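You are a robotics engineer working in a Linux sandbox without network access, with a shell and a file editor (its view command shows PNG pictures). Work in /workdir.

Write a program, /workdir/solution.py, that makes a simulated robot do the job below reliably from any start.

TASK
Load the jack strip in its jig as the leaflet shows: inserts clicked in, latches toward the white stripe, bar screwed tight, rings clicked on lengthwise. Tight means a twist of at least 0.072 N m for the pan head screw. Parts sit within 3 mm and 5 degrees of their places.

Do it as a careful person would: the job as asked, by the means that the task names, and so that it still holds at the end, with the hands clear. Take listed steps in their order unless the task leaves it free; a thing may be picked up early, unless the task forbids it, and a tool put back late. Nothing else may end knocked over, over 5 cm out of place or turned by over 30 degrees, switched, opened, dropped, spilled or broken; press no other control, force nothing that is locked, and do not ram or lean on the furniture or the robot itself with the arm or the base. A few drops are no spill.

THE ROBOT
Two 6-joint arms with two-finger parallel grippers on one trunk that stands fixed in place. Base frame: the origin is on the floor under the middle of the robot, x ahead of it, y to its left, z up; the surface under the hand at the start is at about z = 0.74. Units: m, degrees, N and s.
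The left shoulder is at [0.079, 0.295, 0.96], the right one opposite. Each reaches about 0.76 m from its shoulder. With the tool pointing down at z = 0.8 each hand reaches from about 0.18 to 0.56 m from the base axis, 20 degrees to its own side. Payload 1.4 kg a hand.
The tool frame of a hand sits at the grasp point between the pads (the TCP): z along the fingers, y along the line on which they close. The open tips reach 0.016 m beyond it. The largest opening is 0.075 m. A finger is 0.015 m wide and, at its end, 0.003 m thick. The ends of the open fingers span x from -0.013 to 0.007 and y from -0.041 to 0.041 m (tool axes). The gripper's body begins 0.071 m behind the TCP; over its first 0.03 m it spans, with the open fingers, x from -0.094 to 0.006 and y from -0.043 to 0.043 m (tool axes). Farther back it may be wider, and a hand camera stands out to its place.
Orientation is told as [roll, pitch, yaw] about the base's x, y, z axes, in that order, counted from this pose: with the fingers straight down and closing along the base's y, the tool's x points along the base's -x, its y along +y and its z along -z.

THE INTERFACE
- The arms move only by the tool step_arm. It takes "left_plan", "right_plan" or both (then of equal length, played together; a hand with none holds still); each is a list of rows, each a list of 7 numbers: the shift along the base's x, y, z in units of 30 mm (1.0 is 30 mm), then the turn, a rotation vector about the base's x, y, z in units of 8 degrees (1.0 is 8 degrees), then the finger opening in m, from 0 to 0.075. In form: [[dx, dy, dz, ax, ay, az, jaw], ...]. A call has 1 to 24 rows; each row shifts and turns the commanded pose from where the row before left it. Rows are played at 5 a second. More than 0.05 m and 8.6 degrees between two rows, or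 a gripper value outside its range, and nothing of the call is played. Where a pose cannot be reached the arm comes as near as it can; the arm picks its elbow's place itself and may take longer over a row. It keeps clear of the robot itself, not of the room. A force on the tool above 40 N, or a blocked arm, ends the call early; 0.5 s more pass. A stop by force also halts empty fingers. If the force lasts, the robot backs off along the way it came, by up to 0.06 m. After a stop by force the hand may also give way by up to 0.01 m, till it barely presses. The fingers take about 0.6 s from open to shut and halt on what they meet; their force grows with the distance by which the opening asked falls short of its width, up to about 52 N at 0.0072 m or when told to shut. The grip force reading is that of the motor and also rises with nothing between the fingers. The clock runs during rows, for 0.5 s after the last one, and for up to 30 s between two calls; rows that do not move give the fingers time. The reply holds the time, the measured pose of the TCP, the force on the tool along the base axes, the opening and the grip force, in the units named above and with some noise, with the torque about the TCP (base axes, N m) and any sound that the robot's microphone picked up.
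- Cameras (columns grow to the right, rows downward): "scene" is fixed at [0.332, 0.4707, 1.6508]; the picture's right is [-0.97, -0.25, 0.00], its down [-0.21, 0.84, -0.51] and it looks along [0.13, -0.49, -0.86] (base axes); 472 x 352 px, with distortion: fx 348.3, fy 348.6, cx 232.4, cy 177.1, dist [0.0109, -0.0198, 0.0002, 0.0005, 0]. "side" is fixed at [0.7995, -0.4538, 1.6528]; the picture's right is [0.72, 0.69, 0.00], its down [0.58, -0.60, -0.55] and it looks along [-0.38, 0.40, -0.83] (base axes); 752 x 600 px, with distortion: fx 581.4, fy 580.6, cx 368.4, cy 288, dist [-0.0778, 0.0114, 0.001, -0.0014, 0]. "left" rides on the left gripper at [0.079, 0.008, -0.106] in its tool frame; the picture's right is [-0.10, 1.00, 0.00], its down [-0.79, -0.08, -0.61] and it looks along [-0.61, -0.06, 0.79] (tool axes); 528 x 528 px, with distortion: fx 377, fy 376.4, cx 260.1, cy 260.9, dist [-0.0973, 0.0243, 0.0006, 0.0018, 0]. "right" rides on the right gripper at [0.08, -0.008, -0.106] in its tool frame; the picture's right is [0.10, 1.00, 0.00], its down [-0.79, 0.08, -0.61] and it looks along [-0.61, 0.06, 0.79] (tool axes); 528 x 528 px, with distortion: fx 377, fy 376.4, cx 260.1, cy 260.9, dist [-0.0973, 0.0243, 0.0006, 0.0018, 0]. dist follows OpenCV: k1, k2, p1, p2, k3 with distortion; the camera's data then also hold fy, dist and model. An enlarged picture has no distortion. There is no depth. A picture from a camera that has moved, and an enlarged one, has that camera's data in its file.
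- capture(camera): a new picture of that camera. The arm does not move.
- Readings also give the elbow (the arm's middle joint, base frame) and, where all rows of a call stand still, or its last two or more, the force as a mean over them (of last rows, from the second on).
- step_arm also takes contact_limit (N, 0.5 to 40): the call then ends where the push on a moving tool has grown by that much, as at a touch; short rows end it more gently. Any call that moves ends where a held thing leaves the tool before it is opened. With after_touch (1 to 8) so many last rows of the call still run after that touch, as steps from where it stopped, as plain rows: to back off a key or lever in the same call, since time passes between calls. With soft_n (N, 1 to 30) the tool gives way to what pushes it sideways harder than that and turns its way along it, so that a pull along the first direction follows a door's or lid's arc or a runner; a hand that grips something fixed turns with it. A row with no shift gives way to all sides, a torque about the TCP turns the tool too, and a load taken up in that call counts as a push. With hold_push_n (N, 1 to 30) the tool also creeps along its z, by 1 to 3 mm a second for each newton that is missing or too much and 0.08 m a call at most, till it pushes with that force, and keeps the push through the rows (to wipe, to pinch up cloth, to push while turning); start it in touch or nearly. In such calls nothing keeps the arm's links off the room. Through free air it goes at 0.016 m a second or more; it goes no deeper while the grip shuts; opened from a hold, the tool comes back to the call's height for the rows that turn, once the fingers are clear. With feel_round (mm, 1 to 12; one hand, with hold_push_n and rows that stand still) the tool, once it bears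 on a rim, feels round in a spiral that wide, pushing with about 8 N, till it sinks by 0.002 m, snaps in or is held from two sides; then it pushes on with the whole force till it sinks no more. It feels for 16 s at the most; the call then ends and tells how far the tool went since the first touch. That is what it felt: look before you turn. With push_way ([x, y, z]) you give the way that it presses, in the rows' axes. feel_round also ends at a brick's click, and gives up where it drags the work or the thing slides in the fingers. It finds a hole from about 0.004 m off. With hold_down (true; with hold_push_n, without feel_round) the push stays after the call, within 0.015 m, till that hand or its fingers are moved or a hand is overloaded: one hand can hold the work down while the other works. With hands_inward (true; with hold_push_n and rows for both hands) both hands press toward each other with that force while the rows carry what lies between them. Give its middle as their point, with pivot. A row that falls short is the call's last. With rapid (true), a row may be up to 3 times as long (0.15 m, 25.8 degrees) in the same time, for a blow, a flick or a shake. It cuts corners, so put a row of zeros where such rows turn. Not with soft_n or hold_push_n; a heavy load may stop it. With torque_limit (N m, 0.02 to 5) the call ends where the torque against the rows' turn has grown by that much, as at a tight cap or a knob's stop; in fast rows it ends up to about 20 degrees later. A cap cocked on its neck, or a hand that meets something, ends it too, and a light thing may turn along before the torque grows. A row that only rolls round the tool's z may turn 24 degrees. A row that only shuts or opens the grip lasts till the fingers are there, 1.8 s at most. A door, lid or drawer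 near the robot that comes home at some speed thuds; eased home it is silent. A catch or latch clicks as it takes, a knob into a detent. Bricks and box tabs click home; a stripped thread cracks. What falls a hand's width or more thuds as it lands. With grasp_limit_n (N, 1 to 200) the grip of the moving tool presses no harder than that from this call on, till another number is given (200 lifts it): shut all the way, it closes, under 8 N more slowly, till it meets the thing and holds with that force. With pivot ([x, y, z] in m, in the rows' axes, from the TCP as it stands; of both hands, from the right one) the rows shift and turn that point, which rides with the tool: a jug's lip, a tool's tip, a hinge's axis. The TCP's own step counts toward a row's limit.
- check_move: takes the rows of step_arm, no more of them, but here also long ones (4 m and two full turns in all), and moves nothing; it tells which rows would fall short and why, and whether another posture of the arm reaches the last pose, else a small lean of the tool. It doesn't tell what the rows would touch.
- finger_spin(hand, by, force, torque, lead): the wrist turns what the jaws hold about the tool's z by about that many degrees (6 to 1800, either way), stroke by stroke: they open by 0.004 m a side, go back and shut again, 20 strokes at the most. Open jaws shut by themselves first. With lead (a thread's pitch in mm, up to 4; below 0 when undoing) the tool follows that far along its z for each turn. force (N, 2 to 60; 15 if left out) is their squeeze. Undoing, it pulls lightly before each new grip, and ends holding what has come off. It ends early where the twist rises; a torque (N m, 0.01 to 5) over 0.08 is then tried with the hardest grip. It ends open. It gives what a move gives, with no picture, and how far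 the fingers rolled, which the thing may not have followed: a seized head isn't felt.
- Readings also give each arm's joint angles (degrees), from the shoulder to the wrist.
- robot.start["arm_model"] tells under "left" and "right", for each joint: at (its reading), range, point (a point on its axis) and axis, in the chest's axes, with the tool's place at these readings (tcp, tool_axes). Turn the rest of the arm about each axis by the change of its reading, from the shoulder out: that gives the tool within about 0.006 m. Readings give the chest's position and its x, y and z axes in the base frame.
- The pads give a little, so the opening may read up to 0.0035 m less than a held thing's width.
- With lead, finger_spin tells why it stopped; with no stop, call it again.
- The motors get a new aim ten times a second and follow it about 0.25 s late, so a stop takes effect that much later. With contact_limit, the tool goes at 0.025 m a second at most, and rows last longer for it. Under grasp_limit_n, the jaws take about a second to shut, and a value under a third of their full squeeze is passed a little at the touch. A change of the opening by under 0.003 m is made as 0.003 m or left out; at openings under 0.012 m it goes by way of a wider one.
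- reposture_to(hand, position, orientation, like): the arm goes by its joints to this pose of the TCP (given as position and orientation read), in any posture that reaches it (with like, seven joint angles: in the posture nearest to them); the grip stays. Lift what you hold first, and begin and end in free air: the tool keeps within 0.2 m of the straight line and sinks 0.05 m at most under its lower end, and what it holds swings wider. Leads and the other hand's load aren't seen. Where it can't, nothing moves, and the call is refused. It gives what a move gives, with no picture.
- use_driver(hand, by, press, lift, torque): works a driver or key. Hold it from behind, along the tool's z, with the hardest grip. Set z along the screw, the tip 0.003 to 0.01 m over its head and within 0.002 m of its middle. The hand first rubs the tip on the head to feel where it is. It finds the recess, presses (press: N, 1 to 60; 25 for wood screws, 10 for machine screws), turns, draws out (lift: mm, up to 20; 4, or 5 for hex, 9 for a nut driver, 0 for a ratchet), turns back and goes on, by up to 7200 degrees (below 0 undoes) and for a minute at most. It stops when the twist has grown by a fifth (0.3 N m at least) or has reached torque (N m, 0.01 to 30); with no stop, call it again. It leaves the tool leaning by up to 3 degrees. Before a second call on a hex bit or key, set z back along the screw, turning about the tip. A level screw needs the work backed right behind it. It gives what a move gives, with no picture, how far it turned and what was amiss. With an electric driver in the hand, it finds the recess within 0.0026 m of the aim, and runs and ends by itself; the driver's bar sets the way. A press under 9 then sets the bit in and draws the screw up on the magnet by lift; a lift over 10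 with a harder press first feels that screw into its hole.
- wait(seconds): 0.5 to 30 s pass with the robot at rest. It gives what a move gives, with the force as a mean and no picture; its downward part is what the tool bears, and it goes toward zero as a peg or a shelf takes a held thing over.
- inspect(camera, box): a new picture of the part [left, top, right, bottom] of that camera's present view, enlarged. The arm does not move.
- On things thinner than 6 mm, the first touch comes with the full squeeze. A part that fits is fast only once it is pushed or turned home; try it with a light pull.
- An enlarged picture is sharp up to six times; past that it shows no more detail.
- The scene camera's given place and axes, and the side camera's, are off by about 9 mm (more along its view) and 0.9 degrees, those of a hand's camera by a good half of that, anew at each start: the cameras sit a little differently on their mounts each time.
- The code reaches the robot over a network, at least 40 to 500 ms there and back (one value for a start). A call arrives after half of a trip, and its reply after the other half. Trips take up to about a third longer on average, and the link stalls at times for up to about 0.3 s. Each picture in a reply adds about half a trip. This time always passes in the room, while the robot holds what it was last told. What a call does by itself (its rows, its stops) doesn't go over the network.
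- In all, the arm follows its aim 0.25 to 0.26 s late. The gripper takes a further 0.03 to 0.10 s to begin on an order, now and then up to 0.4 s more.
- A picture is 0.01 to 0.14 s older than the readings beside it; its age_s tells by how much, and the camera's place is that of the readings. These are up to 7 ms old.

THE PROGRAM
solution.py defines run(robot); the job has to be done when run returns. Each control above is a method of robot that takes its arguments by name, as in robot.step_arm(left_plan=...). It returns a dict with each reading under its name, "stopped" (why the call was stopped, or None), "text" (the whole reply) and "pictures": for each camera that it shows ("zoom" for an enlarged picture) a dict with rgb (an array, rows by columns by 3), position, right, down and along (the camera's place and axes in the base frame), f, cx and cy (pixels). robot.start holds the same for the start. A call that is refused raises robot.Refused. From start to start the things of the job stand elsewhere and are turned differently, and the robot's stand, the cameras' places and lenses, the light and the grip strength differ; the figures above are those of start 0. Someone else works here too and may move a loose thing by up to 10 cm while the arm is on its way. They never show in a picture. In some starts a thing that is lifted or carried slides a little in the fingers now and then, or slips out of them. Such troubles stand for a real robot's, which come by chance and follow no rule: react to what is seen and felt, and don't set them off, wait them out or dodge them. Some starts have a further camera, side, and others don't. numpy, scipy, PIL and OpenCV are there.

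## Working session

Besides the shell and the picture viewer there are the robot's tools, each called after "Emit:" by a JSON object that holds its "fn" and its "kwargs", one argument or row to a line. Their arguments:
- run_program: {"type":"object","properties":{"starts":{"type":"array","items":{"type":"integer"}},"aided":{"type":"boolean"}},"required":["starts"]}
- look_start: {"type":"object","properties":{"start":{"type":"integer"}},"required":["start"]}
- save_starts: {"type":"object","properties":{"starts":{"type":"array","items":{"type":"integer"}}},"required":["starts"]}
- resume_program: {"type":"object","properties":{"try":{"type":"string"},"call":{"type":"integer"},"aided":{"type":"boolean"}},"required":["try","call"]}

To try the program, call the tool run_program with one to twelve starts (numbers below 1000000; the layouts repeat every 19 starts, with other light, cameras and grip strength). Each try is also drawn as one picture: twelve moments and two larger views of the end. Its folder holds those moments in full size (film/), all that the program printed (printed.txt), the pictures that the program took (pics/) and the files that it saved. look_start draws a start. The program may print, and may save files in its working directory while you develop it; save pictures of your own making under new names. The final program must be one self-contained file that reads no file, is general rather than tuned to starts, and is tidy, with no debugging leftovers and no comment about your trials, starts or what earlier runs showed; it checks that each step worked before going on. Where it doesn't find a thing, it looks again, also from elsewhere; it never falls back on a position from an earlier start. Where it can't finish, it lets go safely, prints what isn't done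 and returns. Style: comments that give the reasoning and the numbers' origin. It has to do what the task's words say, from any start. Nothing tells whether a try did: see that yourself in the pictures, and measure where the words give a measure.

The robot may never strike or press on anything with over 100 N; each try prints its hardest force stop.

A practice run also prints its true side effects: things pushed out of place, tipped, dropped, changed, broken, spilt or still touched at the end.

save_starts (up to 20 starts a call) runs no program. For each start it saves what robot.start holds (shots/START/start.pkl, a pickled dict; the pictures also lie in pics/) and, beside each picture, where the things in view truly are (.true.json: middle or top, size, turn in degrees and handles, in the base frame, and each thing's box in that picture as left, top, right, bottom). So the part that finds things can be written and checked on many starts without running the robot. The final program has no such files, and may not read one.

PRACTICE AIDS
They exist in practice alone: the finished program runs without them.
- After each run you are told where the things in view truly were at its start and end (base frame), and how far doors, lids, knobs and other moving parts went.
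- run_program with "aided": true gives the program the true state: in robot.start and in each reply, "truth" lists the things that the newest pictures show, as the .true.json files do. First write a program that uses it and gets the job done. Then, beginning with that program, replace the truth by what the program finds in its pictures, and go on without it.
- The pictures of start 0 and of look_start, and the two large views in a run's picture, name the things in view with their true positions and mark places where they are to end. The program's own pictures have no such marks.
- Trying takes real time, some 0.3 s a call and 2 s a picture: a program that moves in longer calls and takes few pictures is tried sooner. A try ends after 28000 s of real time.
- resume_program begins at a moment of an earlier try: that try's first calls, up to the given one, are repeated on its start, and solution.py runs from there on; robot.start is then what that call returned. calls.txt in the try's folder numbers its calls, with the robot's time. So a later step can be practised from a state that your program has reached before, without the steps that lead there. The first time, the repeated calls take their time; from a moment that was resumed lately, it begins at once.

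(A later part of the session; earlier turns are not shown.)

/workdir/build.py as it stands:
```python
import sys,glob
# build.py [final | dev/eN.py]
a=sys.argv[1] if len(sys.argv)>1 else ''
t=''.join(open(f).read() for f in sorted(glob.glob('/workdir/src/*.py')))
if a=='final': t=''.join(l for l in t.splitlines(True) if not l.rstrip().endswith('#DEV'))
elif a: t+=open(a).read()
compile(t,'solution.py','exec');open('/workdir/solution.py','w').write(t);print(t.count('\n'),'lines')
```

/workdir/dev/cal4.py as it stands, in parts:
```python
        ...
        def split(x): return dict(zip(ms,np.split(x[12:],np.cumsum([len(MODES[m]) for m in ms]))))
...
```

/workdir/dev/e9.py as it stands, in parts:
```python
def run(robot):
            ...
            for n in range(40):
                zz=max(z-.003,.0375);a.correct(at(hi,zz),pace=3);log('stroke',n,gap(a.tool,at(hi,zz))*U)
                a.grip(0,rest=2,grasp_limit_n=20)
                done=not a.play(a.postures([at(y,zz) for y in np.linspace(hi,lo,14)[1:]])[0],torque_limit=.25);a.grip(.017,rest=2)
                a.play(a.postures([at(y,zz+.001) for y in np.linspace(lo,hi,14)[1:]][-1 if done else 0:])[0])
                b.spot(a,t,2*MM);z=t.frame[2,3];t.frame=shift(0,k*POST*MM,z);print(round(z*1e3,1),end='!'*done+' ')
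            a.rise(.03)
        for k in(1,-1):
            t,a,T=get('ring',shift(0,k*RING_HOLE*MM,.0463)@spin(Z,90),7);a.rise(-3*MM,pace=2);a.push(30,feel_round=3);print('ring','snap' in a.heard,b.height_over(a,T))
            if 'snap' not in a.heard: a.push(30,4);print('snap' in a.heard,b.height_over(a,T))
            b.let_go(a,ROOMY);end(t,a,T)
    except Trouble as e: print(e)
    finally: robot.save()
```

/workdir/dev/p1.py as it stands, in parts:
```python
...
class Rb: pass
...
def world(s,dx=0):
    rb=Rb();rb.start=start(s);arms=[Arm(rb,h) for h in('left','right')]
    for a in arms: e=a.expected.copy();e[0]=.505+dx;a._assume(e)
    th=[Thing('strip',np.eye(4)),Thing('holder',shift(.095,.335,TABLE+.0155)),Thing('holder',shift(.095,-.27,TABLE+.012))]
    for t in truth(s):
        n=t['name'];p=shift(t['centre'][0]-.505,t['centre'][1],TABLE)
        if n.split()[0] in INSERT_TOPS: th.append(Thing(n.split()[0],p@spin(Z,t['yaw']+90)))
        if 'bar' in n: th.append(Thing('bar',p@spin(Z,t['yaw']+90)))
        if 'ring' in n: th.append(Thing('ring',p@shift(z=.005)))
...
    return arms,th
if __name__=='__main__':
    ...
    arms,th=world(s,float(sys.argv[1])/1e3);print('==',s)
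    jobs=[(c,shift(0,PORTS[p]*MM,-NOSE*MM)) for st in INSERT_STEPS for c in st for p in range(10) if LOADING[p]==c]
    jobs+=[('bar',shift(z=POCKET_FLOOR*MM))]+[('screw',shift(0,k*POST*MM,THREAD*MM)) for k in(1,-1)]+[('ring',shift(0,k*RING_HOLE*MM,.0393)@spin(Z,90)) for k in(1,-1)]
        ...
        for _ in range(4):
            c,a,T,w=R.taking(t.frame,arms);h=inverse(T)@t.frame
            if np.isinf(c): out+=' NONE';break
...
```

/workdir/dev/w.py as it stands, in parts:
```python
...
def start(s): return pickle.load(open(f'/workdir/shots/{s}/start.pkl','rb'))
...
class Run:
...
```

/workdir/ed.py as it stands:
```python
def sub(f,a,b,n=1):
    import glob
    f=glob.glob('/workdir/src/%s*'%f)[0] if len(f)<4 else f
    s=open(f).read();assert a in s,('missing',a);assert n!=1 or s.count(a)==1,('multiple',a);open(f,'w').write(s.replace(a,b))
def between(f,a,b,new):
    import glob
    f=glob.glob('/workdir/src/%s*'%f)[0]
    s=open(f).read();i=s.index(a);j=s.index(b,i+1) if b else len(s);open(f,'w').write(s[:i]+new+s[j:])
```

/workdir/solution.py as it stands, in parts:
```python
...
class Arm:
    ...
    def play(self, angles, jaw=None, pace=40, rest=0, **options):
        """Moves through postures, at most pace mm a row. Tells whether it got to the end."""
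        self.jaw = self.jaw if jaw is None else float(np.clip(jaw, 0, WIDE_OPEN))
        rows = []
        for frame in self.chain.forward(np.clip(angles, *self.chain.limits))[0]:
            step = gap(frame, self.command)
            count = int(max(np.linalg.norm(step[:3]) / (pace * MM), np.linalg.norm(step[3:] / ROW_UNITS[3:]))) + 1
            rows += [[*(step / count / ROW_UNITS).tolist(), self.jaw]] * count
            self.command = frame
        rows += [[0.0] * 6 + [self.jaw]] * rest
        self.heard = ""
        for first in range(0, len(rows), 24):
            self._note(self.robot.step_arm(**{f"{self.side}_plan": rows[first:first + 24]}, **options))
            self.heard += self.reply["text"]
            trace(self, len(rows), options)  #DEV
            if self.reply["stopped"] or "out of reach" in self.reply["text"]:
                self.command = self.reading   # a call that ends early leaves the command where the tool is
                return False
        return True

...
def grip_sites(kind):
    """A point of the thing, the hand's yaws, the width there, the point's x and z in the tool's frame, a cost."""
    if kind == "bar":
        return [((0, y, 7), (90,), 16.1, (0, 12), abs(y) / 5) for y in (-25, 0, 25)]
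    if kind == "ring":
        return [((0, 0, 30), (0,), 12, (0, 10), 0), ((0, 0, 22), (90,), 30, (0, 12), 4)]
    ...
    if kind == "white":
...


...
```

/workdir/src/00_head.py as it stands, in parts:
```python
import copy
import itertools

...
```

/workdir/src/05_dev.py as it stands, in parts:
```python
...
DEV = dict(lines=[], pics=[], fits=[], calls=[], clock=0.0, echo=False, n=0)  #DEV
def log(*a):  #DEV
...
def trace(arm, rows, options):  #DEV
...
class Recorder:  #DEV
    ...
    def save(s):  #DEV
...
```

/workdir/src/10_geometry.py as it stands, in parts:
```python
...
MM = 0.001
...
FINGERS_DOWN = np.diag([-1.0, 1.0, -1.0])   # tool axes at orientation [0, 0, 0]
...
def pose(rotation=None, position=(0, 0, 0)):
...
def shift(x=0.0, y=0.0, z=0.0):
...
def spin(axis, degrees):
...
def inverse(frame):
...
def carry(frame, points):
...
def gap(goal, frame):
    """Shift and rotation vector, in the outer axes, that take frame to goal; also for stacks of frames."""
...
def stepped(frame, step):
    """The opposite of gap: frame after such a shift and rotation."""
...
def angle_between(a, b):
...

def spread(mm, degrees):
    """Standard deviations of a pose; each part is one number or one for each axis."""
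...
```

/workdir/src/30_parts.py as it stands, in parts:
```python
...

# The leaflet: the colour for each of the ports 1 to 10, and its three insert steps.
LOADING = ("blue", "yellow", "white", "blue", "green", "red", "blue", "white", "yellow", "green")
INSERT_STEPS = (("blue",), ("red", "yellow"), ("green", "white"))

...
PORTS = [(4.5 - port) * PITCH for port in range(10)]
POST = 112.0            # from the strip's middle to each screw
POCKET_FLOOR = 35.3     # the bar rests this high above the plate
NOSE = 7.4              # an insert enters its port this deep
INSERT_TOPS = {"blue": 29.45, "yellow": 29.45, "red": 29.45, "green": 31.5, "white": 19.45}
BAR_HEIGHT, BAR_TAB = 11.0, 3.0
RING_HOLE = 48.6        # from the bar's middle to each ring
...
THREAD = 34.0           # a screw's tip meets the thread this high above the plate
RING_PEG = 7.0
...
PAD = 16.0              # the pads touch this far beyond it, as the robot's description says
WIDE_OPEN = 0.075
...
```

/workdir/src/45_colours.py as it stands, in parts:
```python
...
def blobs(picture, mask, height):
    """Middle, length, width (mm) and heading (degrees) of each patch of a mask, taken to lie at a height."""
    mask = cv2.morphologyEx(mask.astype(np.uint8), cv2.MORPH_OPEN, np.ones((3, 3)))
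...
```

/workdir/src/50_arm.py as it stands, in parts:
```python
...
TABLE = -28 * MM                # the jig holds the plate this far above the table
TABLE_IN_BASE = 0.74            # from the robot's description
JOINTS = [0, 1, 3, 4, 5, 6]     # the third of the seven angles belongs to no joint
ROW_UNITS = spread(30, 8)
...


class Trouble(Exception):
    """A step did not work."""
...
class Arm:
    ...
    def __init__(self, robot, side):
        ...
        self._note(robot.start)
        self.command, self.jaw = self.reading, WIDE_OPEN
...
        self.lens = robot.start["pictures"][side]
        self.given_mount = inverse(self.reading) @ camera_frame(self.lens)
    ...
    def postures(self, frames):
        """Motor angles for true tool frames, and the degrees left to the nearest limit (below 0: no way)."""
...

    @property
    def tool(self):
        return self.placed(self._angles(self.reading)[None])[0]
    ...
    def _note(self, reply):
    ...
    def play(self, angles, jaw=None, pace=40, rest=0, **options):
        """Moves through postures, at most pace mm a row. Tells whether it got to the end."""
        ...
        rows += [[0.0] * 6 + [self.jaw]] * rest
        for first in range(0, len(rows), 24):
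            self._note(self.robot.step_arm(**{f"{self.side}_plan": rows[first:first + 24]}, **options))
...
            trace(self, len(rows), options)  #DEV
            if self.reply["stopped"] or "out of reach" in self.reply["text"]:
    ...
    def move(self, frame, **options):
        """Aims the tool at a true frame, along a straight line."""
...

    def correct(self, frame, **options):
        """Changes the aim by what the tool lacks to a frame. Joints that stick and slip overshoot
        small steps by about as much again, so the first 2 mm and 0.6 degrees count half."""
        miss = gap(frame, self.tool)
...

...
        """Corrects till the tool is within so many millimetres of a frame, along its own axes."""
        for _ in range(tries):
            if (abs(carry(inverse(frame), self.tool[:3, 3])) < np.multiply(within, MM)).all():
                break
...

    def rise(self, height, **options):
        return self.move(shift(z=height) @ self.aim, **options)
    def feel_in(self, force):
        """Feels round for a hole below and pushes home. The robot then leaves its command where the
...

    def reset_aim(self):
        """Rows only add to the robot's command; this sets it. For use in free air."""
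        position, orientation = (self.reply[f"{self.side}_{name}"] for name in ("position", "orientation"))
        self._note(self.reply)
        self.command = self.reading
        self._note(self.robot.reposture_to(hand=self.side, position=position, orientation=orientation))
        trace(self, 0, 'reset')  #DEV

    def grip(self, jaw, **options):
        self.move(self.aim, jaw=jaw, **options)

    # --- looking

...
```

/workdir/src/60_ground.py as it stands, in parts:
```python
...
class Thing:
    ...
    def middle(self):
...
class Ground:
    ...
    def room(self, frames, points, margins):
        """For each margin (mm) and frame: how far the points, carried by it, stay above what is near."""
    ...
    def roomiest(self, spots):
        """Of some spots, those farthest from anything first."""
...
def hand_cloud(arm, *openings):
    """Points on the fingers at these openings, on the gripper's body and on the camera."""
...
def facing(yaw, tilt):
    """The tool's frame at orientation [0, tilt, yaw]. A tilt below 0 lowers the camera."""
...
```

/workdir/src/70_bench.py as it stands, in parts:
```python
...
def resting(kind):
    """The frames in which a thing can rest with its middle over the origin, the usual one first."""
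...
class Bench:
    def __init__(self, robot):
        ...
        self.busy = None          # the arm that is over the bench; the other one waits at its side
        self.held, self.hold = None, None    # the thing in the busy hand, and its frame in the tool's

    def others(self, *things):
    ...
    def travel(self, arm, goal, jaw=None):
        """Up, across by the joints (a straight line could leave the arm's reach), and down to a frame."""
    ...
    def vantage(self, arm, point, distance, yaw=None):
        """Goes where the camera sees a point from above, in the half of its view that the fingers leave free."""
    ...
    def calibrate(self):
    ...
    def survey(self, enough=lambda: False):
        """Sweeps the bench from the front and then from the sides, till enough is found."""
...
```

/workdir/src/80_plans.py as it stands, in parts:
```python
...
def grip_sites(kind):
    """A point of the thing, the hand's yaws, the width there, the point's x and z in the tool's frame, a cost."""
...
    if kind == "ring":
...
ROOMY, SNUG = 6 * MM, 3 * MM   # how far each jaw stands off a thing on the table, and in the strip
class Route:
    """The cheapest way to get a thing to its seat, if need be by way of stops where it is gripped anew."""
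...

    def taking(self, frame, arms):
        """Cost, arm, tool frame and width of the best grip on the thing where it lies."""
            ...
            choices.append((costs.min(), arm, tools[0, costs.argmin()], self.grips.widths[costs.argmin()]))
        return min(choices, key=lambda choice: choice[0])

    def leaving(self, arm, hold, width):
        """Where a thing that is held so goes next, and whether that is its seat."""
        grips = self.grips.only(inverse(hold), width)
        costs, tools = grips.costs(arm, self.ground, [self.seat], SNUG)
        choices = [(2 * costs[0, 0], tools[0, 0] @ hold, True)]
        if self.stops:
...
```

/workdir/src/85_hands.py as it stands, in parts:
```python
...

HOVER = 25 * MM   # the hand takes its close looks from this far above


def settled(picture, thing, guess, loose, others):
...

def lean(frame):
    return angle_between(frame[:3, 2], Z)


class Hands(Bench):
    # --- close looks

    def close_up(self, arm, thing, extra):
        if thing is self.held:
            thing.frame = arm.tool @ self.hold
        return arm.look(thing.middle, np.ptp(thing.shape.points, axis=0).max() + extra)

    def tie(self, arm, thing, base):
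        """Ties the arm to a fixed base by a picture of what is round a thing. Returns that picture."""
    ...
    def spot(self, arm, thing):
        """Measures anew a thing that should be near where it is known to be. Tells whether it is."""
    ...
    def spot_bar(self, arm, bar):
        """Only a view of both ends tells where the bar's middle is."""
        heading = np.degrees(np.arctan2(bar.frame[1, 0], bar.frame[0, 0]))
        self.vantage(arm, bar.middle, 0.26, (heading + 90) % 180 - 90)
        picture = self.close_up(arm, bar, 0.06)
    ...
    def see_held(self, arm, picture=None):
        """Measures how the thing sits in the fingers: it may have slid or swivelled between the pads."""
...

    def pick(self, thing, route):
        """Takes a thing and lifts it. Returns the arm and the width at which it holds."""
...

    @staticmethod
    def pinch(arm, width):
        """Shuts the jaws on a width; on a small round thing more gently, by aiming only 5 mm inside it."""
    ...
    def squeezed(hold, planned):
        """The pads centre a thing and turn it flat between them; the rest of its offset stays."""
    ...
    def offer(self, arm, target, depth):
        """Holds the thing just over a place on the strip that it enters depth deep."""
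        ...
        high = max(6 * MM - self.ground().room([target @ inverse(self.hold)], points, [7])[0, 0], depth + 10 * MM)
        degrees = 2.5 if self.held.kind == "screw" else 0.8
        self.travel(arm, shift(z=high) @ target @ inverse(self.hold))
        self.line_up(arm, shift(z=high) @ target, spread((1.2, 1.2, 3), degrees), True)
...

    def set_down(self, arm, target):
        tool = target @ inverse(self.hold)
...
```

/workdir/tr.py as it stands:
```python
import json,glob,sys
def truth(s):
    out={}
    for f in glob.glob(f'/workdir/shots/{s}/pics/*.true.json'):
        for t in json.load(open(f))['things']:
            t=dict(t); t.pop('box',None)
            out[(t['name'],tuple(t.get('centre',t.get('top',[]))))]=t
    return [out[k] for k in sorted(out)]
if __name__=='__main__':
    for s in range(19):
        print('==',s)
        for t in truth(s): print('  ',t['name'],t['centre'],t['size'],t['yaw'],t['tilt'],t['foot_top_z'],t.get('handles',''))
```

```bash
cd /workdir
python3 - <<'E'
from ed import *
sub('50','ROW_UNITS = spread(30, 8)\n','ROW_UNITS = spread(30, 8)\nLAG = spread((9, 9, 13), 2)     # a tool that trails its aim by more is held up by something\n')
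between('50','    def correct(self, frame','    def rise(self','''    def correct(self, frame, **options):
        """Changes the aim by what the tool lacks to a frame. Joints that stick and slip overshoot
        small steps by about as much again, so the first 2 mm and 0.6 degrees count half."""
        miss = gap(frame, self.tool)
        aim = stepped(self.aim, miss - np.clip(miss, -spread(2, 0.6), spread(2, 0.6)) / 2)
        return self.move(stepped(frame, np.clip(gap(aim, frame), -LAG, LAG)), **options)

    def settle(self, frame, within, tries=6):
        """Corrects till the tool is within so many millimetres of a frame, along its own axes."""
        for _ in range(tries):
            if (abs(carry(inverse(frame), self.tool[:3, 3])) < np.multiply(within, MM)).all():
                break
            self.correct(frame, pace=5)

''')
sub('50','''        self.heard = ""
        for first''','''        for first''')
sub('50','''            self.heard += self.reply["text"]
''','''            self.clicked |= "snap" in self.reply["text"]
''')
sub('50','''        self.command, self.jaw = self.reading, WIDE_OPEN
''','''        self.command, self.jaw = self.reading, WIDE_OPEN
        self.clicked = False
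''')
sub('80','''        return [((0, y, 7), (90,), 16.1, (0, 12), abs(y) / 5) for y in (-25, 0, 25)]''','''        return [((0, 0, 7), (90,), 16.1, (0, 12), 0)]''')
sub('80','''    if kind == "bar":
        return [''','''    if kind == "bar":   # held anywhere but at its middle, it droops
        return [''')
E
cd dev && sed -i 's/\[shift(0,k\*RING_HOLE\*MM,.0463) for k in(1,-1)\] if kind==.screw. else //; s/shift(0,k\*POST\*MM,.0453)/shift(0,k*POST*MM,THREAD*MM)/; s/RING_HOLE\*MM,.0463)@spin/RING_HOLE*MM,.0393)@spin/; s/p@shift(z=.012)/p@shift(z=.005)/; s/p@shift(z=.0198)/p@shift(z=.01)/' p1.py && (python3 p1.py 15 0 1 2 3 4 5 6 7 8 9 > /tmp/a.txt & python3 p1.py 15 10 11 12 13 14 15 16 17 18 > /tmp/b.txt; wait); cat /tmp/a.txt /tmp/b.txt > /tmp/c.txt; grep -E "bar|NONE" /tmp/c.txt; head -16 /tmp/c.txt
```

```text
bar 0  3.0 l w16 (y1 t-30)->(y-90 t-30) | 0s
bar 0  3.0 l w16 (y2 t-30)->(y-90 t-30) | 0s
== 0
blue 88  8.3 l w21 (y43 t0)->(y-150 t0) 0.3 l w21 (y30 t-10)->(y-90 t-10) | 1s
blue 29  0.8 l w16 (y-4 t-15)->(y0 t-15) | 0s
blue -29  0.8 r w16 (y91 t-15)->(y0 t-15) | 0s
red -10  6.9 l w21 (y86 t-40)->(y-90 t-40) | 0s
yellow 68  6.9 r w21 (y96 t-40)->(y90 t-40) | 0s
yellow -68  0.6 r w16 (y97 t-10)->(y0 t-10) | 0s
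green 10  12.5 r w21 (y96 t0)->(y90 t0) 4.5 l w21 (y-90 t-25)->(y-90 t-25) | 0s
green -88  2.3 r w21 (y69 t-10)->(y90 t-10) | 0s
white 49  3.8 l w9 (y-69 t-15)->(y-90 t-15) | 1s
white -49  15.5 r w16 (y33 t-40)->(y0 t-40) 3.9 r w9 (y90 t-15)->(y90 t-15) | 1s
bar 0  3.0 l w16 (y1 t-30)->(y-90 t-30) | 0s
screw 112  3.8 l w9 (y120 t10)->(y90 t10) | 1s
== 10
blue 88  8.3 l w21 (y37 t0)->(y-150 t0) 0.3 l w21 (y30 t-10)->(y-90 t-10) | 1s
blue 29  0.8 l w16 (y-30 t-15)->(y0 t-15) | 0sTraceback (most recent call last):
  File "/workdir/dev/p1.py", line 23, in <module>
    t=max((t for t in th if t.kind==kind and not t.done),key=lambda t:t.frame[1,3]);t0=time.time()
ValueError: max() iterable argument is empty
Traceback (most recent call last):
  File "/workdir/dev/p1.py", line 23, in <module>
    t=max((t for t in th if t.kind==kind and not t.done),key=lambda t:t.frame[1,3]);t0=time.time()
ValueError: max() iterable argument is empty
```

```bash
cd /workdir/dev && python3 - <<'E'
s=open('p1.py').read()
s=s.replace("""        if 'pan' in n: th.append(Thing('screw',p@shift(z=.01)))
""","""    th+=[Thing('screw',shift(.095,y,TABLE+.01)) for y in(.31,.36)]
""");open('p1.py','w').write(s)
E
(python3 p1.py 15 0 1 2 3 4 5 6 7 8 9 > /tmp/a.txt & python3 p1.py 15 10 11 12 13 14 15 16 17 18 > /tmp/b.txt; wait); cat /tmp/a.txt /tmp/b.txt > /tmp/c.txt; grep -E "bar|NONE" /tmp/c.txt; sed -n 13,16p /tmp/c.txt; cd ..; python3 -c "
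from tr import truth
for s in range(19): print(s,[(t['centre'][:2],t['yaw']) for t in truth(s) if 'bar' in t['name']],end='; ')"
```

```text
bar 0  3.0 l w16 (y1 t-30)->(y-90 t-30) | 0s
bar 0  3.0 l w16 (y3 t-30)->(y-90 t-30) | 0s
bar 0  3.6 l w16 (y16 t-30)->(y-90 t-30) | 0s
bar 0  3.0 l w16 (y3 t-30)->(y-90 t-30) | 0s
bar 0  3.0 l w16 (y-19 t-30)->(y-90 t-30) | 0s
bar 0  8.4 l w16 (y-14 t-35)->(y-90 t-35) | 0s
bar 0  3.0 l w16 (y-20 t-30)->(y-90 t-30) | 0s
bar 0  3.0 l w16 (y-6 t-30)->(y-90 t-30) | 0s
bar 0  3.0 l w16 (y-7 t-30)->(y-90 t-30) | 0s
bar 0  3.0 l w16 (y6 t-30)->(y-90 t-30) | 0s
bar 0  3.0 l w16 (y2 t-30)->(y-90 t-30) | 0s
bar 0  13.1 l w16 (y-15 t-30)->(y-90 t-30) | 0s
bar 0  3.0 l w16 (y1 t-30)->(y-90 t-30) | 0s
bar 0  3.0 l w16 (y12 t-30)->(y-90 t-30) | 0s
bar 0  3.0 l w16 (y-9 t-30)->(y-90 t-30) | 0s
bar 0  3.0 l w16 (y-18 t-30)->(y-90 t-30) | 0s
bar 0  3.0 l w16 (y1 t-30)->(y-90 t-30) | 0s
bar 0  3.0 l w16 (y0 t-30)->(y-90 t-30) | 0s
bar 0  3.0 l w16 (y-6 t-30)->(y-90 t-30) | 0s
screw 112  4.3 l w9 (y120 t15)->(y-120 t15) | 1s
screw -112  7.7 l w9 (y0 t-40)->(y-75 t-40) | 1s
ring 49  5.3 r w12 (y0 t-40)->(y90 t-40) | 0s
ring -49  2.1 r w12 (y0 t-25)->(y90 t-25) | 0s
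0 [([0.46, 0.203], 1.0)]; 1 [([0.518, 0.201], 3.0)]; 2 [([0.519, 0.194], 16.0)]; 3 [([0.508, 0.218], 3.0)]; 4 [([0.532, 0.198], -19.0)]; 5 [([0.525, 0.188], -14.0)]; 6 [([0.559, 0.192], -20.0)]; 7 [([0.518, 0.228], -6.0)]; 8 [([0.528, 0.209], -7.0)]; 9 [([0.502, 0.221], 6.0)]; 10 [([0.564, 0.213], 2.0)]; 11 [([0.525, 0.184], -15.0)]; 12 [([0.544, 0.203], 1.0)]; 13 [([0.521, 0.198], 12.0)]; 14 [([0.531, 0.206], -9.0)]; 15 [([0.571, 0.192], -18.0)]; 16 [([0.562, 0.195], 1.0)]; 17 [([0.591, 0.211], 0.0)]; 18 [([0.489, 0.23], -6.0)]; 
```

```bash
cd /workdir/dev && cat > la.py <<'E'
from w import *
sys.path.insert(0,'/workdir');from tr import truth
out={}
for d in sorted(sum((glob.glob('/workdir/runs/'+a) for a in sys.argv[1:]),[])):
    if not os.path.exists(d+'/dev.pkl'): continue
    R=Run(os.path.basename(d));T=truth(int(d.split('start')[1])%19)
    for f in R.fits:
        if f['tag']!='latch': continue
        for t in T:
            if t['name'].startswith(f['kind']) and np.hypot(t['centre'][0]-.505-f['frame'][0,3],t['centre'][1]-f['frame'][1,3])<.012:
                c=f['frame'][:3,0]@spin(Z,t['yaw']+90)[:3,0];e=carry(inverse(f['frame']),R.D['pics'][f['pic']]['camera'][:3,3])*[np.sign(c),1,1]
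                out.setdefault((f['kind'],np.linalg.norm(e)<.22),[]).append((round(float(f['score']*np.sign(c)),1),int(abs(np.degrees(np.arctan2(e[1],e[0])))),int(angle_between(e,Z))))
for k,v in sorted(out.items()): v=sorted(v);print(k,len(v),v[:9],'med',v[len(v)//2][0])
E
python3 la.py '01[0-5]*'
```

```text
('blue', np.False_) 44 [(0.2, 72, 31), (0.3, 72, 31), (0.4, 72, 31), (0.5, 72, 31), (0.6, 57, 23), (0.6, 72, 31), (0.7, 56, 23), (0.7, 56, 23), (0.7, 57, 23)] med 1.9
('blue', np.True_) 6 [(1.1, 178, 38), (1.3, 173, 25), (1.4, 174, 34), (4.3, 89, 30), (4.7, 87, 37), (4.8, 88, 35)] med 4.3
('green', np.False_) 24 [(1.3, 175, 28), (1.4, 167, 44), (1.4, 175, 28), (1.4, 175, 28), (1.4, 175, 28), (1.5, 167, 44), (1.5, 167, 44), (1.5, 167, 44), (1.5, 175, 28)] med 3.3
('red', np.False_) 16 [(1.6, 28, 43), (1.6, 28, 43), (1.8, 12, 45), (1.9, 12, 45), (1.9, 12, 45), (1.9, 12, 45), (1.9, 31, 35), (1.9, 31, 35), (1.9, 31, 35)] med 1.9
('red', np.True_) 2 [(4.0, 82, 39), (4.2, 84, 56)] med 4.2
('white', np.False_) 29 [(2.4, 25, 18), (2.6, 26, 18), (2.6, 26, 18), (2.8, 25, 18), (3.0, 120, 28), (3.5, 168, 33), (3.5, 168, 33), (3.6, 171, 34), (4.0, 160, 30)] med 4.9
('yellow', np.False_) 25 [(0.4, 69, 36), (0.5, 77, 41), (0.6, 77, 41), (0.7, 77, 41), (0.8, 77, 41), (0.8, 77, 41), (1.1, 64, 45), (1.3, 176, 27), (1.3, 176, 38)] med 1.4
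('yellow', np.True_) 4 [(1.4, 174, 29), (1.4, 179, 34), (1.8, 171, 42), (2.0, 174, 42)] med 1.8
```

```bash
cd /workdir && python3 - <<'E'
from ed import *
between('50','    def reset_aim(self):','    def grip(self','''    def reset_aim(self):
        """Rows only add to the robot's command; this sets it. For use in free air."""
        position, orientation, like = (self.reply[f"{self.side}_{name}"]
                                       for name in ("position", "orientation", "joint angles"))
        self._note(self.reply)
        with contextlib.suppress(self.robot.Refused):   # at the very end of its reach the old command has to do
            reply = self.robot.reposture_to(hand=self.side, position=position, orientation=orientation, like=like)
            self.command = self.reading
            self._note(reply)
            trace(self, 0, 'reset')  #DEV

''')
sub('00','import copy\n','import contextlib\nimport copy\n')
sub('70','''        self.held, self.hold = None, None    # the thing in the busy hand, and its frame in the tool's
''','''        self.held = None          # the thing in the busy hand
        self.hold, self.width = None, None   # its frame in the tool's, and its width between the pads
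''')
sub('85','''        if thing is self.held:
            thing.frame = arm.tool @ self.hold
''','''        if thing is self.held:
            self.check_grip(arm)
            thing.frame = arm.tool @ self.hold
''')
between('85','    def pick(self, thing, route):','    @staticmethod\n    def pinch','''    def read_latch(self, arm, insert):
        """The latch shows best from the insert's sides."""
        for side in (0, 180):
            self.vantage(arm, insert.middle, 0.17, (heading(insert.frame) + side + 270) % 360 - 180)
            self.spot(arm, insert)

    def hover(self, thing, route):
        """Brings the best hand over a thing and measures it from there. Returns the arm, the grip and its width."""
        for attempt in range(4):   # a close look may change the best grip
            cost, arm, tool, width = route.taking(thing.frame)
            log('take', thing.kind, cost, arm.side, width * 1e3, Rotation.from_matrix(tool[:3, :3] @ FINGERS_DOWN).as_euler('xyz', degrees=True).round())  #DEV
            if np.isinf(cost):
                raise Trouble("no hand can get a grip on it")
            grip = inverse(thing.frame) @ tool
            if thing.kind == "bar":
                self.spot_bar(arm, thing)
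                tool = thing.frame @ grip
            self.travel(arm, shift(z=HOVER) @ tool, jaw=width + 2 * ROOMY)
            if not self.spot(arm, thing):
                self.lose(thing, "it is no longer where it was seen")
            if thing.kind in INSERT_TOPS and thing.sure < 1.5 and not attempt:   # a clear look gives 3 to 5
                self.read_latch(arm, thing)
            elif np.linalg.norm(gap(thing.frame @ grip, tool)[3:]) < 0.3 and arm.reaches([thing.frame @ grip], 0):
                return arm, grip, width
        raise Trouble("it can't be made out well enough")

    def pick(self, thing, route):
        """Takes a thing and lifts it."""
        arm, grip, width = self.hover(thing, route)
        tool = thing.frame @ grip
        arm.move(shift(z=10 * MM) @ tool, pace=10)
        arm.correct(tool, pace=5)
        # Jaws that shut 1 mm off its middle tip a screw in its hole by 7 degrees.
        arm.settle(tool, (1.5, 0.4, 1.0) if thing.base else (2.0, 2.0, 1.5))
        log('at grip', gap(arm.tool, tool) * U)  #DEV
        if np.linalg.norm(gap(arm.tool, tool)[:3]) > 5 * MM:
            raise Trouble("something is in the fingers' way")
        self.pinch(arm, width)
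        log('gripped', gap(arm.tool, tool) * U)  #DEV
        if not width - PAD_GIVE < arm.opening < width + 2 * MM:
            raise Trouble("the grip missed it")
        thing.base = None
        self.held, self.width = thing, width
        self.hold = self.squeezed(inverse(arm.tool) @ thing.frame, inverse(grip))
        arm.move(shift(z=HOVER) @ tool, pace=6)
        self.see_held(arm)

    def check_grip(self, arm):
        if self.held and arm.opening < self.width - PAD_GIVE:
            self.lose(self.held, "it slipped out of the fingers")

    def lose(self, thing, why):
        self.things.remove(thing)
        self.held = None
        raise Trouble(why)

''')
sub('85','''def lean(frame):
    return angle_between(frame[:3, 2], Z)


''','')
sub('10','''def spread(mm''','''def lean(frame):
    return angle_between(frame[:3, 2], Z)


def heading(frame):
    return np.degrees(np.arctan2(frame[1, 0], frame[0, 0]))


def spread(mm''')
sub('85','''        heading = np.degrees(np.arctan2(bar.frame[1, 0], bar.frame[0, 0]))
        self.vantage(arm, bar.middle, 0.26, (heading + 90) % 180 - 90)''','''        self.vantage(arm, bar.middle, 0.26, (heading(bar.frame) + 90) % 180 - 90)''')
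sub('85','''HOVER = 25 * MM   # the hand takes its close looks from this far above
''','''HOVER = 25 * MM      # the hand takes its close looks from this far above
PAD_GIVE = 4.2 * MM  # the opening reads up to 3.5 mm less than a held thing's width
''')
s=open('src/70_bench.py').read().replace('heading','bearing');open('src/70_bench.py','w').write(s)
sub('45','and heading (degrees)','and bearing (degrees)')
sub('50','''    @property
    def tool(self):''','''    def reaches(self, frames, slack):
        return (self.postures(frames)[1] > slack).all()

    @property
    def tool(self):''')
between('80','    def taking(self, frame, arms):','        return min(choices, key','''    def taking(self, frame):
        """Cost, arm, tool frame and width of the best grip on the thing where it lies."""
        choices = []
        for arm, onward in zip(self.arms, self.onward):
            costs, tools = self.grips.costs(arm, self.ground, [frame], ROOMY)
            costs = costs[0] + onward
            choices.append((costs.min(), arm, tools[0, costs.argmin()], self.grips.widths[costs.argmin()]))
''')
sub('80','def leaving(self, arm, hold, width):\n        """Where a thing that is held so goes next, and whether that is its seat."""','def leaving(self, arm, hold, width, doubt=0):\n        """Where a thing that is held so goes next, and whether that is its seat, which costs doubt more."""')
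sub('80','choices = [(2 * costs[0, 0], tools','choices = [(2 * costs[0, 0] + doubt, tools')
between('85','    def set_down(self','\0' if 0 else None,'''    def lower(self, arm, target, depth, slides):
        """Lowers the held thing into its hole and tells whether it went in. If it lands on the rim, it
        is slid toward the middle. Aiming 5 mm below the rim presses with about 7 N."""
        arm.rise(depth - 5 * MM - gap(arm.tool @ self.hold, target)[2], pace=2)
        for slide in range(slides + 1):
            miss = self.miss(arm, target)
            if arm.clicked or miss[2] < depth - 2.7 * MM:
                return True
            if slide < slides:
                arm.move(shift(z=-1.5 * MM) @ stepped(arm.aim, -miss * (1, 1, 0, 0, 0, 1)), pace=1)
        return False

    def set_down(self, arm, target):
        tool = target @ inverse(self.hold)
        self.travel(arm, shift(z=15 * MM) @ tool)
        arm.correct(shift(z=5 * MM) @ tool, pace=10)
        arm.correct(shift(z=-4 * MM) @ tool, pace=3)   # the soft arm presses with about 1.4 N for each millimetre
        self.let_go(arm, ROOMY)

    def let_go(self, arm, spare):
        """Opens the jaws and lifts them clear."""
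        if self.held:
            self.held.frame = arm.tool @ self.hold
        self.held = None
        tool = arm.tool
        arm.grip(arm.opening + MM + 2 * spare, rest=2)
        self.back_off(arm, tool)

    @staticmethod
    def back_off(arm, tool):
        arm.correct(shift(z=4 * MM) @ tool, pace=4)
        arm.correct(shift(z=HOVER) @ tool, pace=8)
        arm.reset_aim()


''')
E
sed -i 's/R.taking(t.frame,arms)/R.taking(t.frame)/' dev/p1.py
cat > src/90_job.py <<'E'
# ---------------------------------------------------------------------------
# The job
# ---------------------------------------------------------------------------

RIM = (POCKET_FLOOR + 4) * MM           # the top of the pockets that take the bar's ends
SEATED = (POCKET_FLOOR + BAR_TAB) * MM  # the underside of a screw's head once it bears on the bar


class Step:
    """One part to be put in: its kind, its frame when it is home, and how deep it goes into its hole."""

    def __init__(self, name, kind, seat, depth):
        self.name, self.kind, self.seat, self.depth = name, kind, seat, depth * MM


def leaflet():
    steps = [Step(f"the {colour} insert in port {port + 1}", colour, shift(0, PORTS[port] * MM, -NOSE * MM), NOSE)
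             for colour in INSERT_ORDER for port in range(10) if LOADING[port] == colour]
    steps.append(Step("the bar", "bar", shift(z=POCKET_FLOOR * MM), 4))
    ends = (("left", 1), ("right", -1))
    steps += [Step(f"the {end} screw", "screw", shift(0, s * POST * MM, THREAD * MM), SEATED / MM - THREAD)
              for end, s in ends]
    peg = (POCKET_FLOOR + BAR_HEIGHT - RING_PEG) * MM
    return steps + [Step(f"the {end} ring", "ring", shift(0, s * RING_HOLE * MM, peg) @ spin(Z, 90), RING_PEG)
                    for end, s in ends]


class Job(Hands):
    def install(self, step):
        """Does a step, and tries again where it goes wrong."""
        put_in = {"bar": self.lay_bar, "screw": self.start_screw}.get(step.kind, self.click_in)
        misses = 0
        for attempt in range(10):
            log('STEP', step.name, attempt)  #DEV
            try:
                if attempt:
                    self.recover()
                misses = misses + 1 if self.held else 0
                thing = self.held or self.choose(step)
                target = self.fetch(thing, step.seat, regrip=misses > 2)
                put_in(self.busy, thing, target, step.depth)
                thing.done = True
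                return
            except Trouble as trouble:
                print(f"{step.name}: {trouble}")
                log('TROUBLE', trouble)  #DEV
        raise Trouble(f"gave up on {step.name}")

    def recover(self):
        """Gets the hand clear. If it is empty, things may have moved or fallen: the bench is looked over anew."""
        if self.busy:
            with contextlib.suppress(Trouble):
                self.busy.grip(None, rest=2)
                self.check_grip(self.busy)
            if self.held:
                return self.back_off(self.busy, self.busy.tool)
            self.let_go(self.busy, SNUG)
        self.things = [thing for thing in self.things if thing.base or thing.kind in ("strip", "holder")]
        self.survey()

    def choose(self, step):
        """Places are filled from the left, so the leftmost part of a kind has the shortest way."""
        loose = [thing for thing in self.things if thing.kind == step.kind and not thing.done]
        if not loose:
            raise Trouble("it is nowhere to be seen")
        return max(loose, key=lambda thing: (thing.base is self.strip, thing.frame[1, 3]))

    def stops(self, thing, ground):
        """Frames in which a thing can be set down between the robot and the jig, where both hands reach."""
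        if thing.kind in ("ring", "screw") and lean(thing.frame) < 45:   # upright, they would only fall over
            return []
        spots = [(x, y, 0) for x in (0.34, 0.3, 0.38) for y in (0, 0.04, -0.04, 0.08, -0.08)]
        x, y, _ = ground.roomiest(carry(self.arms[0].stand, np.add(spots, TABLE_IN_BASE * Z)))[0]
        rests = resting(thing.kind)[:None if lean(thing.frame) > 135 else 1]   # a hand turns it 90 degrees at a time
        yaws = (0,) if thing.kind == "bar" else range(0, 360, 30)
        return [shift(x, y) @ spin(Z, yaw) @ rest for yaw in yaws for rest in rests]

    def fetch(self, thing, seat, regrip):
        """Gets a thing into a hand in a grip that can seat it. Returns the frame that it is to have there."""
        ground = self.ground(thing)
        route = Route(self.arms, ground, thing.kind, seat, self.stops(thing, ground))
        for _ in range(5):
            if not self.held:
                self.pick(thing, route)
            target, seated = route.leaving(self.busy, self.hold, self.width, 100 * regrip)
            if seated:
                return target
            self.set_down(self.busy, target)
            if regrip:   # it may not have gone in because it was the wrong way round
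                thing.sure, regrip = 0.0, False
        raise Trouble("no grip will seat it")

    def release(self, arm, thing, target, spare):
        """Lets go of a thing on the strip and measures how far it is from its place."""
        self.let_go(arm, spare)
        thing.frame, thing.base = target, self.strip
        if thing.kind == "bar":
            self.vantage(arm, thing.middle, 0.26, 0)
        if not self.spot(arm, thing) and not arm.clicked:
            self.lose(thing, "it is not where it was let go")
        log('RELEASED', thing.kind, gap(thing.frame, target) * U, arm.clicked)  #DEV
        return gap(thing.frame, target)

    # --- inserts and rings

    def click_in(self, arm, thing, target, depth):
        self.offer(arm, target, depth)
        if not self.lower(arm, target, depth, 3):
            arm.rise(7 * MM, pace=2)
            arm.feel_in(28)
            if not arm.clicked and self.miss(arm, target)[2] > depth - 2.7 * MM:
                raise Trouble("it missed its hole")
        relaxed = arm.aim
        for _ in range(6):   # each 5 mm adds about 7 N; a catch takes up to 25 N
            if arm.clicked or not arm.rise(-5 * MM, pace=2, rest=1):
                break
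        arm.move(relaxed, pace=8)
        miss = self.release(arm, thing, target, SNUG)
        if not arm.clicked and np.linalg.norm(miss[:3]) > 0.7 * MM:   # the catch holds it up by 1.5 mm or more
            raise Trouble("it did not click")
        thing.frame = target

    # --- the bar

    def lay_bar(self, arm, bar, target, depth):
        self.offer(arm, target, depth)
        if not self.lower(arm, target, depth, 3):
            raise Trouble("it missed its pockets")
        arm.rise(-3 * MM, pace=2)
        miss = self.release(arm, bar, target, ROOMY)
        # An end that lies on its pocket's rim is 4 mm too high and at least 1.8 mm to one side.
        if max(np.linalg.norm(miss[:3] + np.cross(miss[3:], s * POST * MM * Y)) for s in (-1, 1)) > 2.5 * MM:
            raise Trouble("an end is not down in its pocket")
        bar.frame = target

    # --- the screws

    def start_screw(self, arm, screw, target, depth):
        self.offer(arm, target, depth)
        if not self.lower(arm, target, depth, 1):
            raise Trouble("it missed its hole")
        arm.rise(-2 * MM, pace=2)
        self.release(arm, screw, target, ROOMY)
        self.tighten(screw, shift(*target[:2, 3]))

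    def stroke_yaws(self, screw, post):
        """The arm and the yaws, clockwise, of the longest stroke that an upright hand can make over a post."""
        ground, yaws, strokes = self.ground(screw), np.arange(180, -180, -5), []
        frames = np.array([over(post, yaw, RIM + MM) for yaw in yaws])
        for arm in self.arms:
            fine = ground.room(frames, hand_cloud(arm, 0.017), [1])[0] > 0
            for rise in (0, 10 * MM):
                fine &= arm.postures(shift(z=rise) @ frames)[1] > 2
            strokes += [(arm, yaws[run][fine[run]]) for run in np.split(np.arange(len(yaws)), np.flatnonzero(~fine))]
        arm, yaws = max(strokes, key=lambda stroke: len(stroke[1]))
        if len(yaws) < 4:
            raise Trouble("no hand can turn it")
        return arm, yaws

    def tighten(self, screw, post):
        pass


def over(post, yaw, tips):
    """The frame of an upright hand whose pads end at a height over a post."""
    return shift(z=tips + PAD * MM) @ post @ facing(yaw, 0)


E
python3 - <<'E'
import sys;sys.path.insert(0,'/workdir')
from ed import *
sub('85','''        degrees = 2.5 if self.held.kind == "screw" else 0.8
''','''        degrees = {"screw": 2.5, "bar": (0.6, 1.5, 0.4)}.get(self.held.kind, 0.8)
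        arm.clicked = False
''')
E
cd dev; cat > k5.py <<'E'
from p1 import *
for dx in (-.015,0,.015):
    rb=Rb();rb.start=start(0);J=Job(rb);J.arms,_=world(0,dx);J.things+=[Thing('bar',shift(z=POCKET_FLOOR*MM))]
    for s in(1,-1):
        a,y=J.stroke_yaws(None,shift(0,s*.112));print(dx,s,a.side,y[0],y[-1])
yaws=np.arange(180,-180,-15);print(np.c_[yaws,J.ground().room([over(shift(0,.112),y,RIM+MM) for y in yaws],hand_cloud(a,.017),[0,1,2]).T*1e3].round(1).T)
E
python3 k5.py
```

```text
-0.015 1 left -75 -105
-0.015 -1 right 105 75
0 1 left -75 -105
0 -1 right 105 75
0.015 1 left -80 -105
0.015 -1 right 105 80
[[ 180.   165.   150.   135.   120.   105.    90.    75.    60.    45.    30.    15.     0.   -15.   -30.   -45.   -60.   -75.   -90.  -105.  -120.  -135.  -150.  -165. ]
 [  -2.8   -6.    -6.    -6.    -6.     1.     1.     1.    -6.    -6.    -6.    -6.    -2.8   -6.    -6.    -6.    -6.     1.     1.     1.    -6.    -6.    -6.    -6. ]
 [  -6.    -6.    -6.    -6.    -6.     1.     1.     1.    -6.    -6.    -6.    -6.    -6.    -6.    -6.    -6.    -6.     0.6    1.     0.6   -6.    -6.    -6.    -6. ]
 [  -6.    -6.    -6.    -6.    -6.    -6.     1.    -6.    -6.    -6.    -6.    -6.    -6.    -6.    -6.    -6.    -6.    -6.     1.    -6.    -6.    -6.    -6.    -6. ]]
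```

```bash
cd /workdir && python3 - <<'E'
from ed import *
sub('30','''# The leaflet: the colour for each of the ports 1 to 10, and its three insert steps.''','''# The leaflet: the colour for each of the ports 1 to 10, and the order in which they go in.''')
sub('30','INSERT_STEPS = (("blue",), ("red", "yellow"), ("green", "white"))','INSERT_ORDER = ("blue", "red", "yellow", "green", "white")')
sub('50','''        self.move(self.aim, jaw=jaw, **options)''','''        return self.move(self.aim, jaw=jaw, **options)''')
between('90','    def stroke_yaws(','def over(post','''    def stroke_yaws(self, post):
        """The arm and the yaws, clockwise, of the longest stroke that an upright hand can make over a post.
        The camera faces the strip's middle, so that the fingers' sloping backs stay clear of the bar."""
        yaws, strokes = np.sort(np.arange(25, 160, 5) * np.sign(post[1, 3]))[::-1], []
        for arm in self.arms:
            fine = [arm.reaches([over(post, yaw, RIM + rise) for rise in (0, 10 * MM)], 2) for yaw in yaws]
            strokes.append((arm, yaws[fine]))
        arm, yaws = max(strokes, key=lambda stroke: len(stroke[1]))
        if len(yaws) < 4:
            raise Trouble("no hand can turn it")
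        return arm, yaws

    @staticmethod
    def stroke(arm, post, yaws, tips, jaw, **options):
        """Turns the open hand back, pinches the head with the pads' ends at a height, turns it clockwise and
        opens again. Returns why the turn was stopped, if it was."""
        now = heading(arm.tool @ pose(FINGERS_DOWN))
        arm.play(arm.postures([over(post, yaw, tips + 3 * MM) for yaw in np.linspace(now, yaws[0], 10)])[0])
        arm.settle(over(post, yaws[0], tips), (2, 1.5, 0.6), 5)
        log('stroke', gap(arm.tool, over(post, yaws[0], tips)) * U, tips * 1e3)  #DEV
        smooth = arm.grip(jaw, rest=3)
        smooth &= arm.play(arm.postures([over(post, yaw, tips) for yaw in yaws[1:]])[0], **options)
        log('turned', gap(arm.tool, over(post, yaws[-1], tips)) * U)  #DEV
        stopped, tool = arm.reply["stopped"], arm.tool
        if not (arm.grip(0.016, rest=2) and smooth):
            arm.correct(shift(z=3 * MM) @ tool, pace=3)
            arm.reset_aim()
        return stopped

    def tighten(self, screw, post):
        pass


''')
E
sed -i 's/for st in INSERT_STEPS for c in st/for c in INSERT_ORDER/' dev/p1.py
cat > dev/e13.py <<'E'
class J(Job):
    def tighten(s,t,post):
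        a,yaws=s.stroke_yaws(post);print(a.side,yaws[0],yaws[-1]);mid=yaws[abs(abs(yaws)-90).argmin()]
        z=THREAD*MM+.00985
        s.travel(a,over(post,mid,z+.012),jaw=.016);s.tie(a,t,s.strip);a.correct(over(post,mid,z+.005),pace=3)
        def neck():
            s.spot(a,t);z=t.frame[2,3]+.00985;t.frame=shift(z=z-.00985)@post;log('NECK',z*1e3);return z
        n=0
        while n*(yaws[0]-yaws[-1])<3300:
            st=s.stroke(a,post,yaws,max(z-.001,.040),.004,torque_limit=.08);n+=1
            if st or n%4==0: z=neck();print(round(z*1e3,1),end='!'*bool(st)+' ')
            if st and z<.0389: break
        for tips,yy in((.040,yaws),(.039,yaws[abs(abs(yaws)-90)<16])):
          for lim in(.08,.1,.12,.15,.18,.22,.27):
            r=[bool(s.stroke(a,post,yy,tips,0,torque_limit=lim)) for _ in range(2)];neck();print(lim,sum(r),end=' | ')
            if not any(r): break
        for tq in (.08,.15):
            a.move(over(post,mid-5*np.sign(mid),.043));a.settle(over(post,mid-5*np.sign(mid),.0397),(2,1.5,.6))
            r=a.robot.finger_spin(hand=a.side,by=40,force=40,torque=tq,lead=.8);a._note(r);trace(a,0,'spin');print([l for l in r['text'].split('\n') if not l.startswith(('left','right','chest','clock'))])
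            a.command=a.reading;a.jaw=.016;a.rise(.004);a.reset_aim();neck()
        s.back_off(a,a.tool)
def run(robot):
    robot=Recorder(robot)
    try:
        b=J(robot);b.calibrate();b.survey();print(len(b.things),len(DEV['calls']))
        for step in leaflet()[10:]: b.install(step)
    except Trouble as e: print(e)
    finally: robot.save()
E
python3 build.py dev/e13.py
```

```text
1768 lines
```

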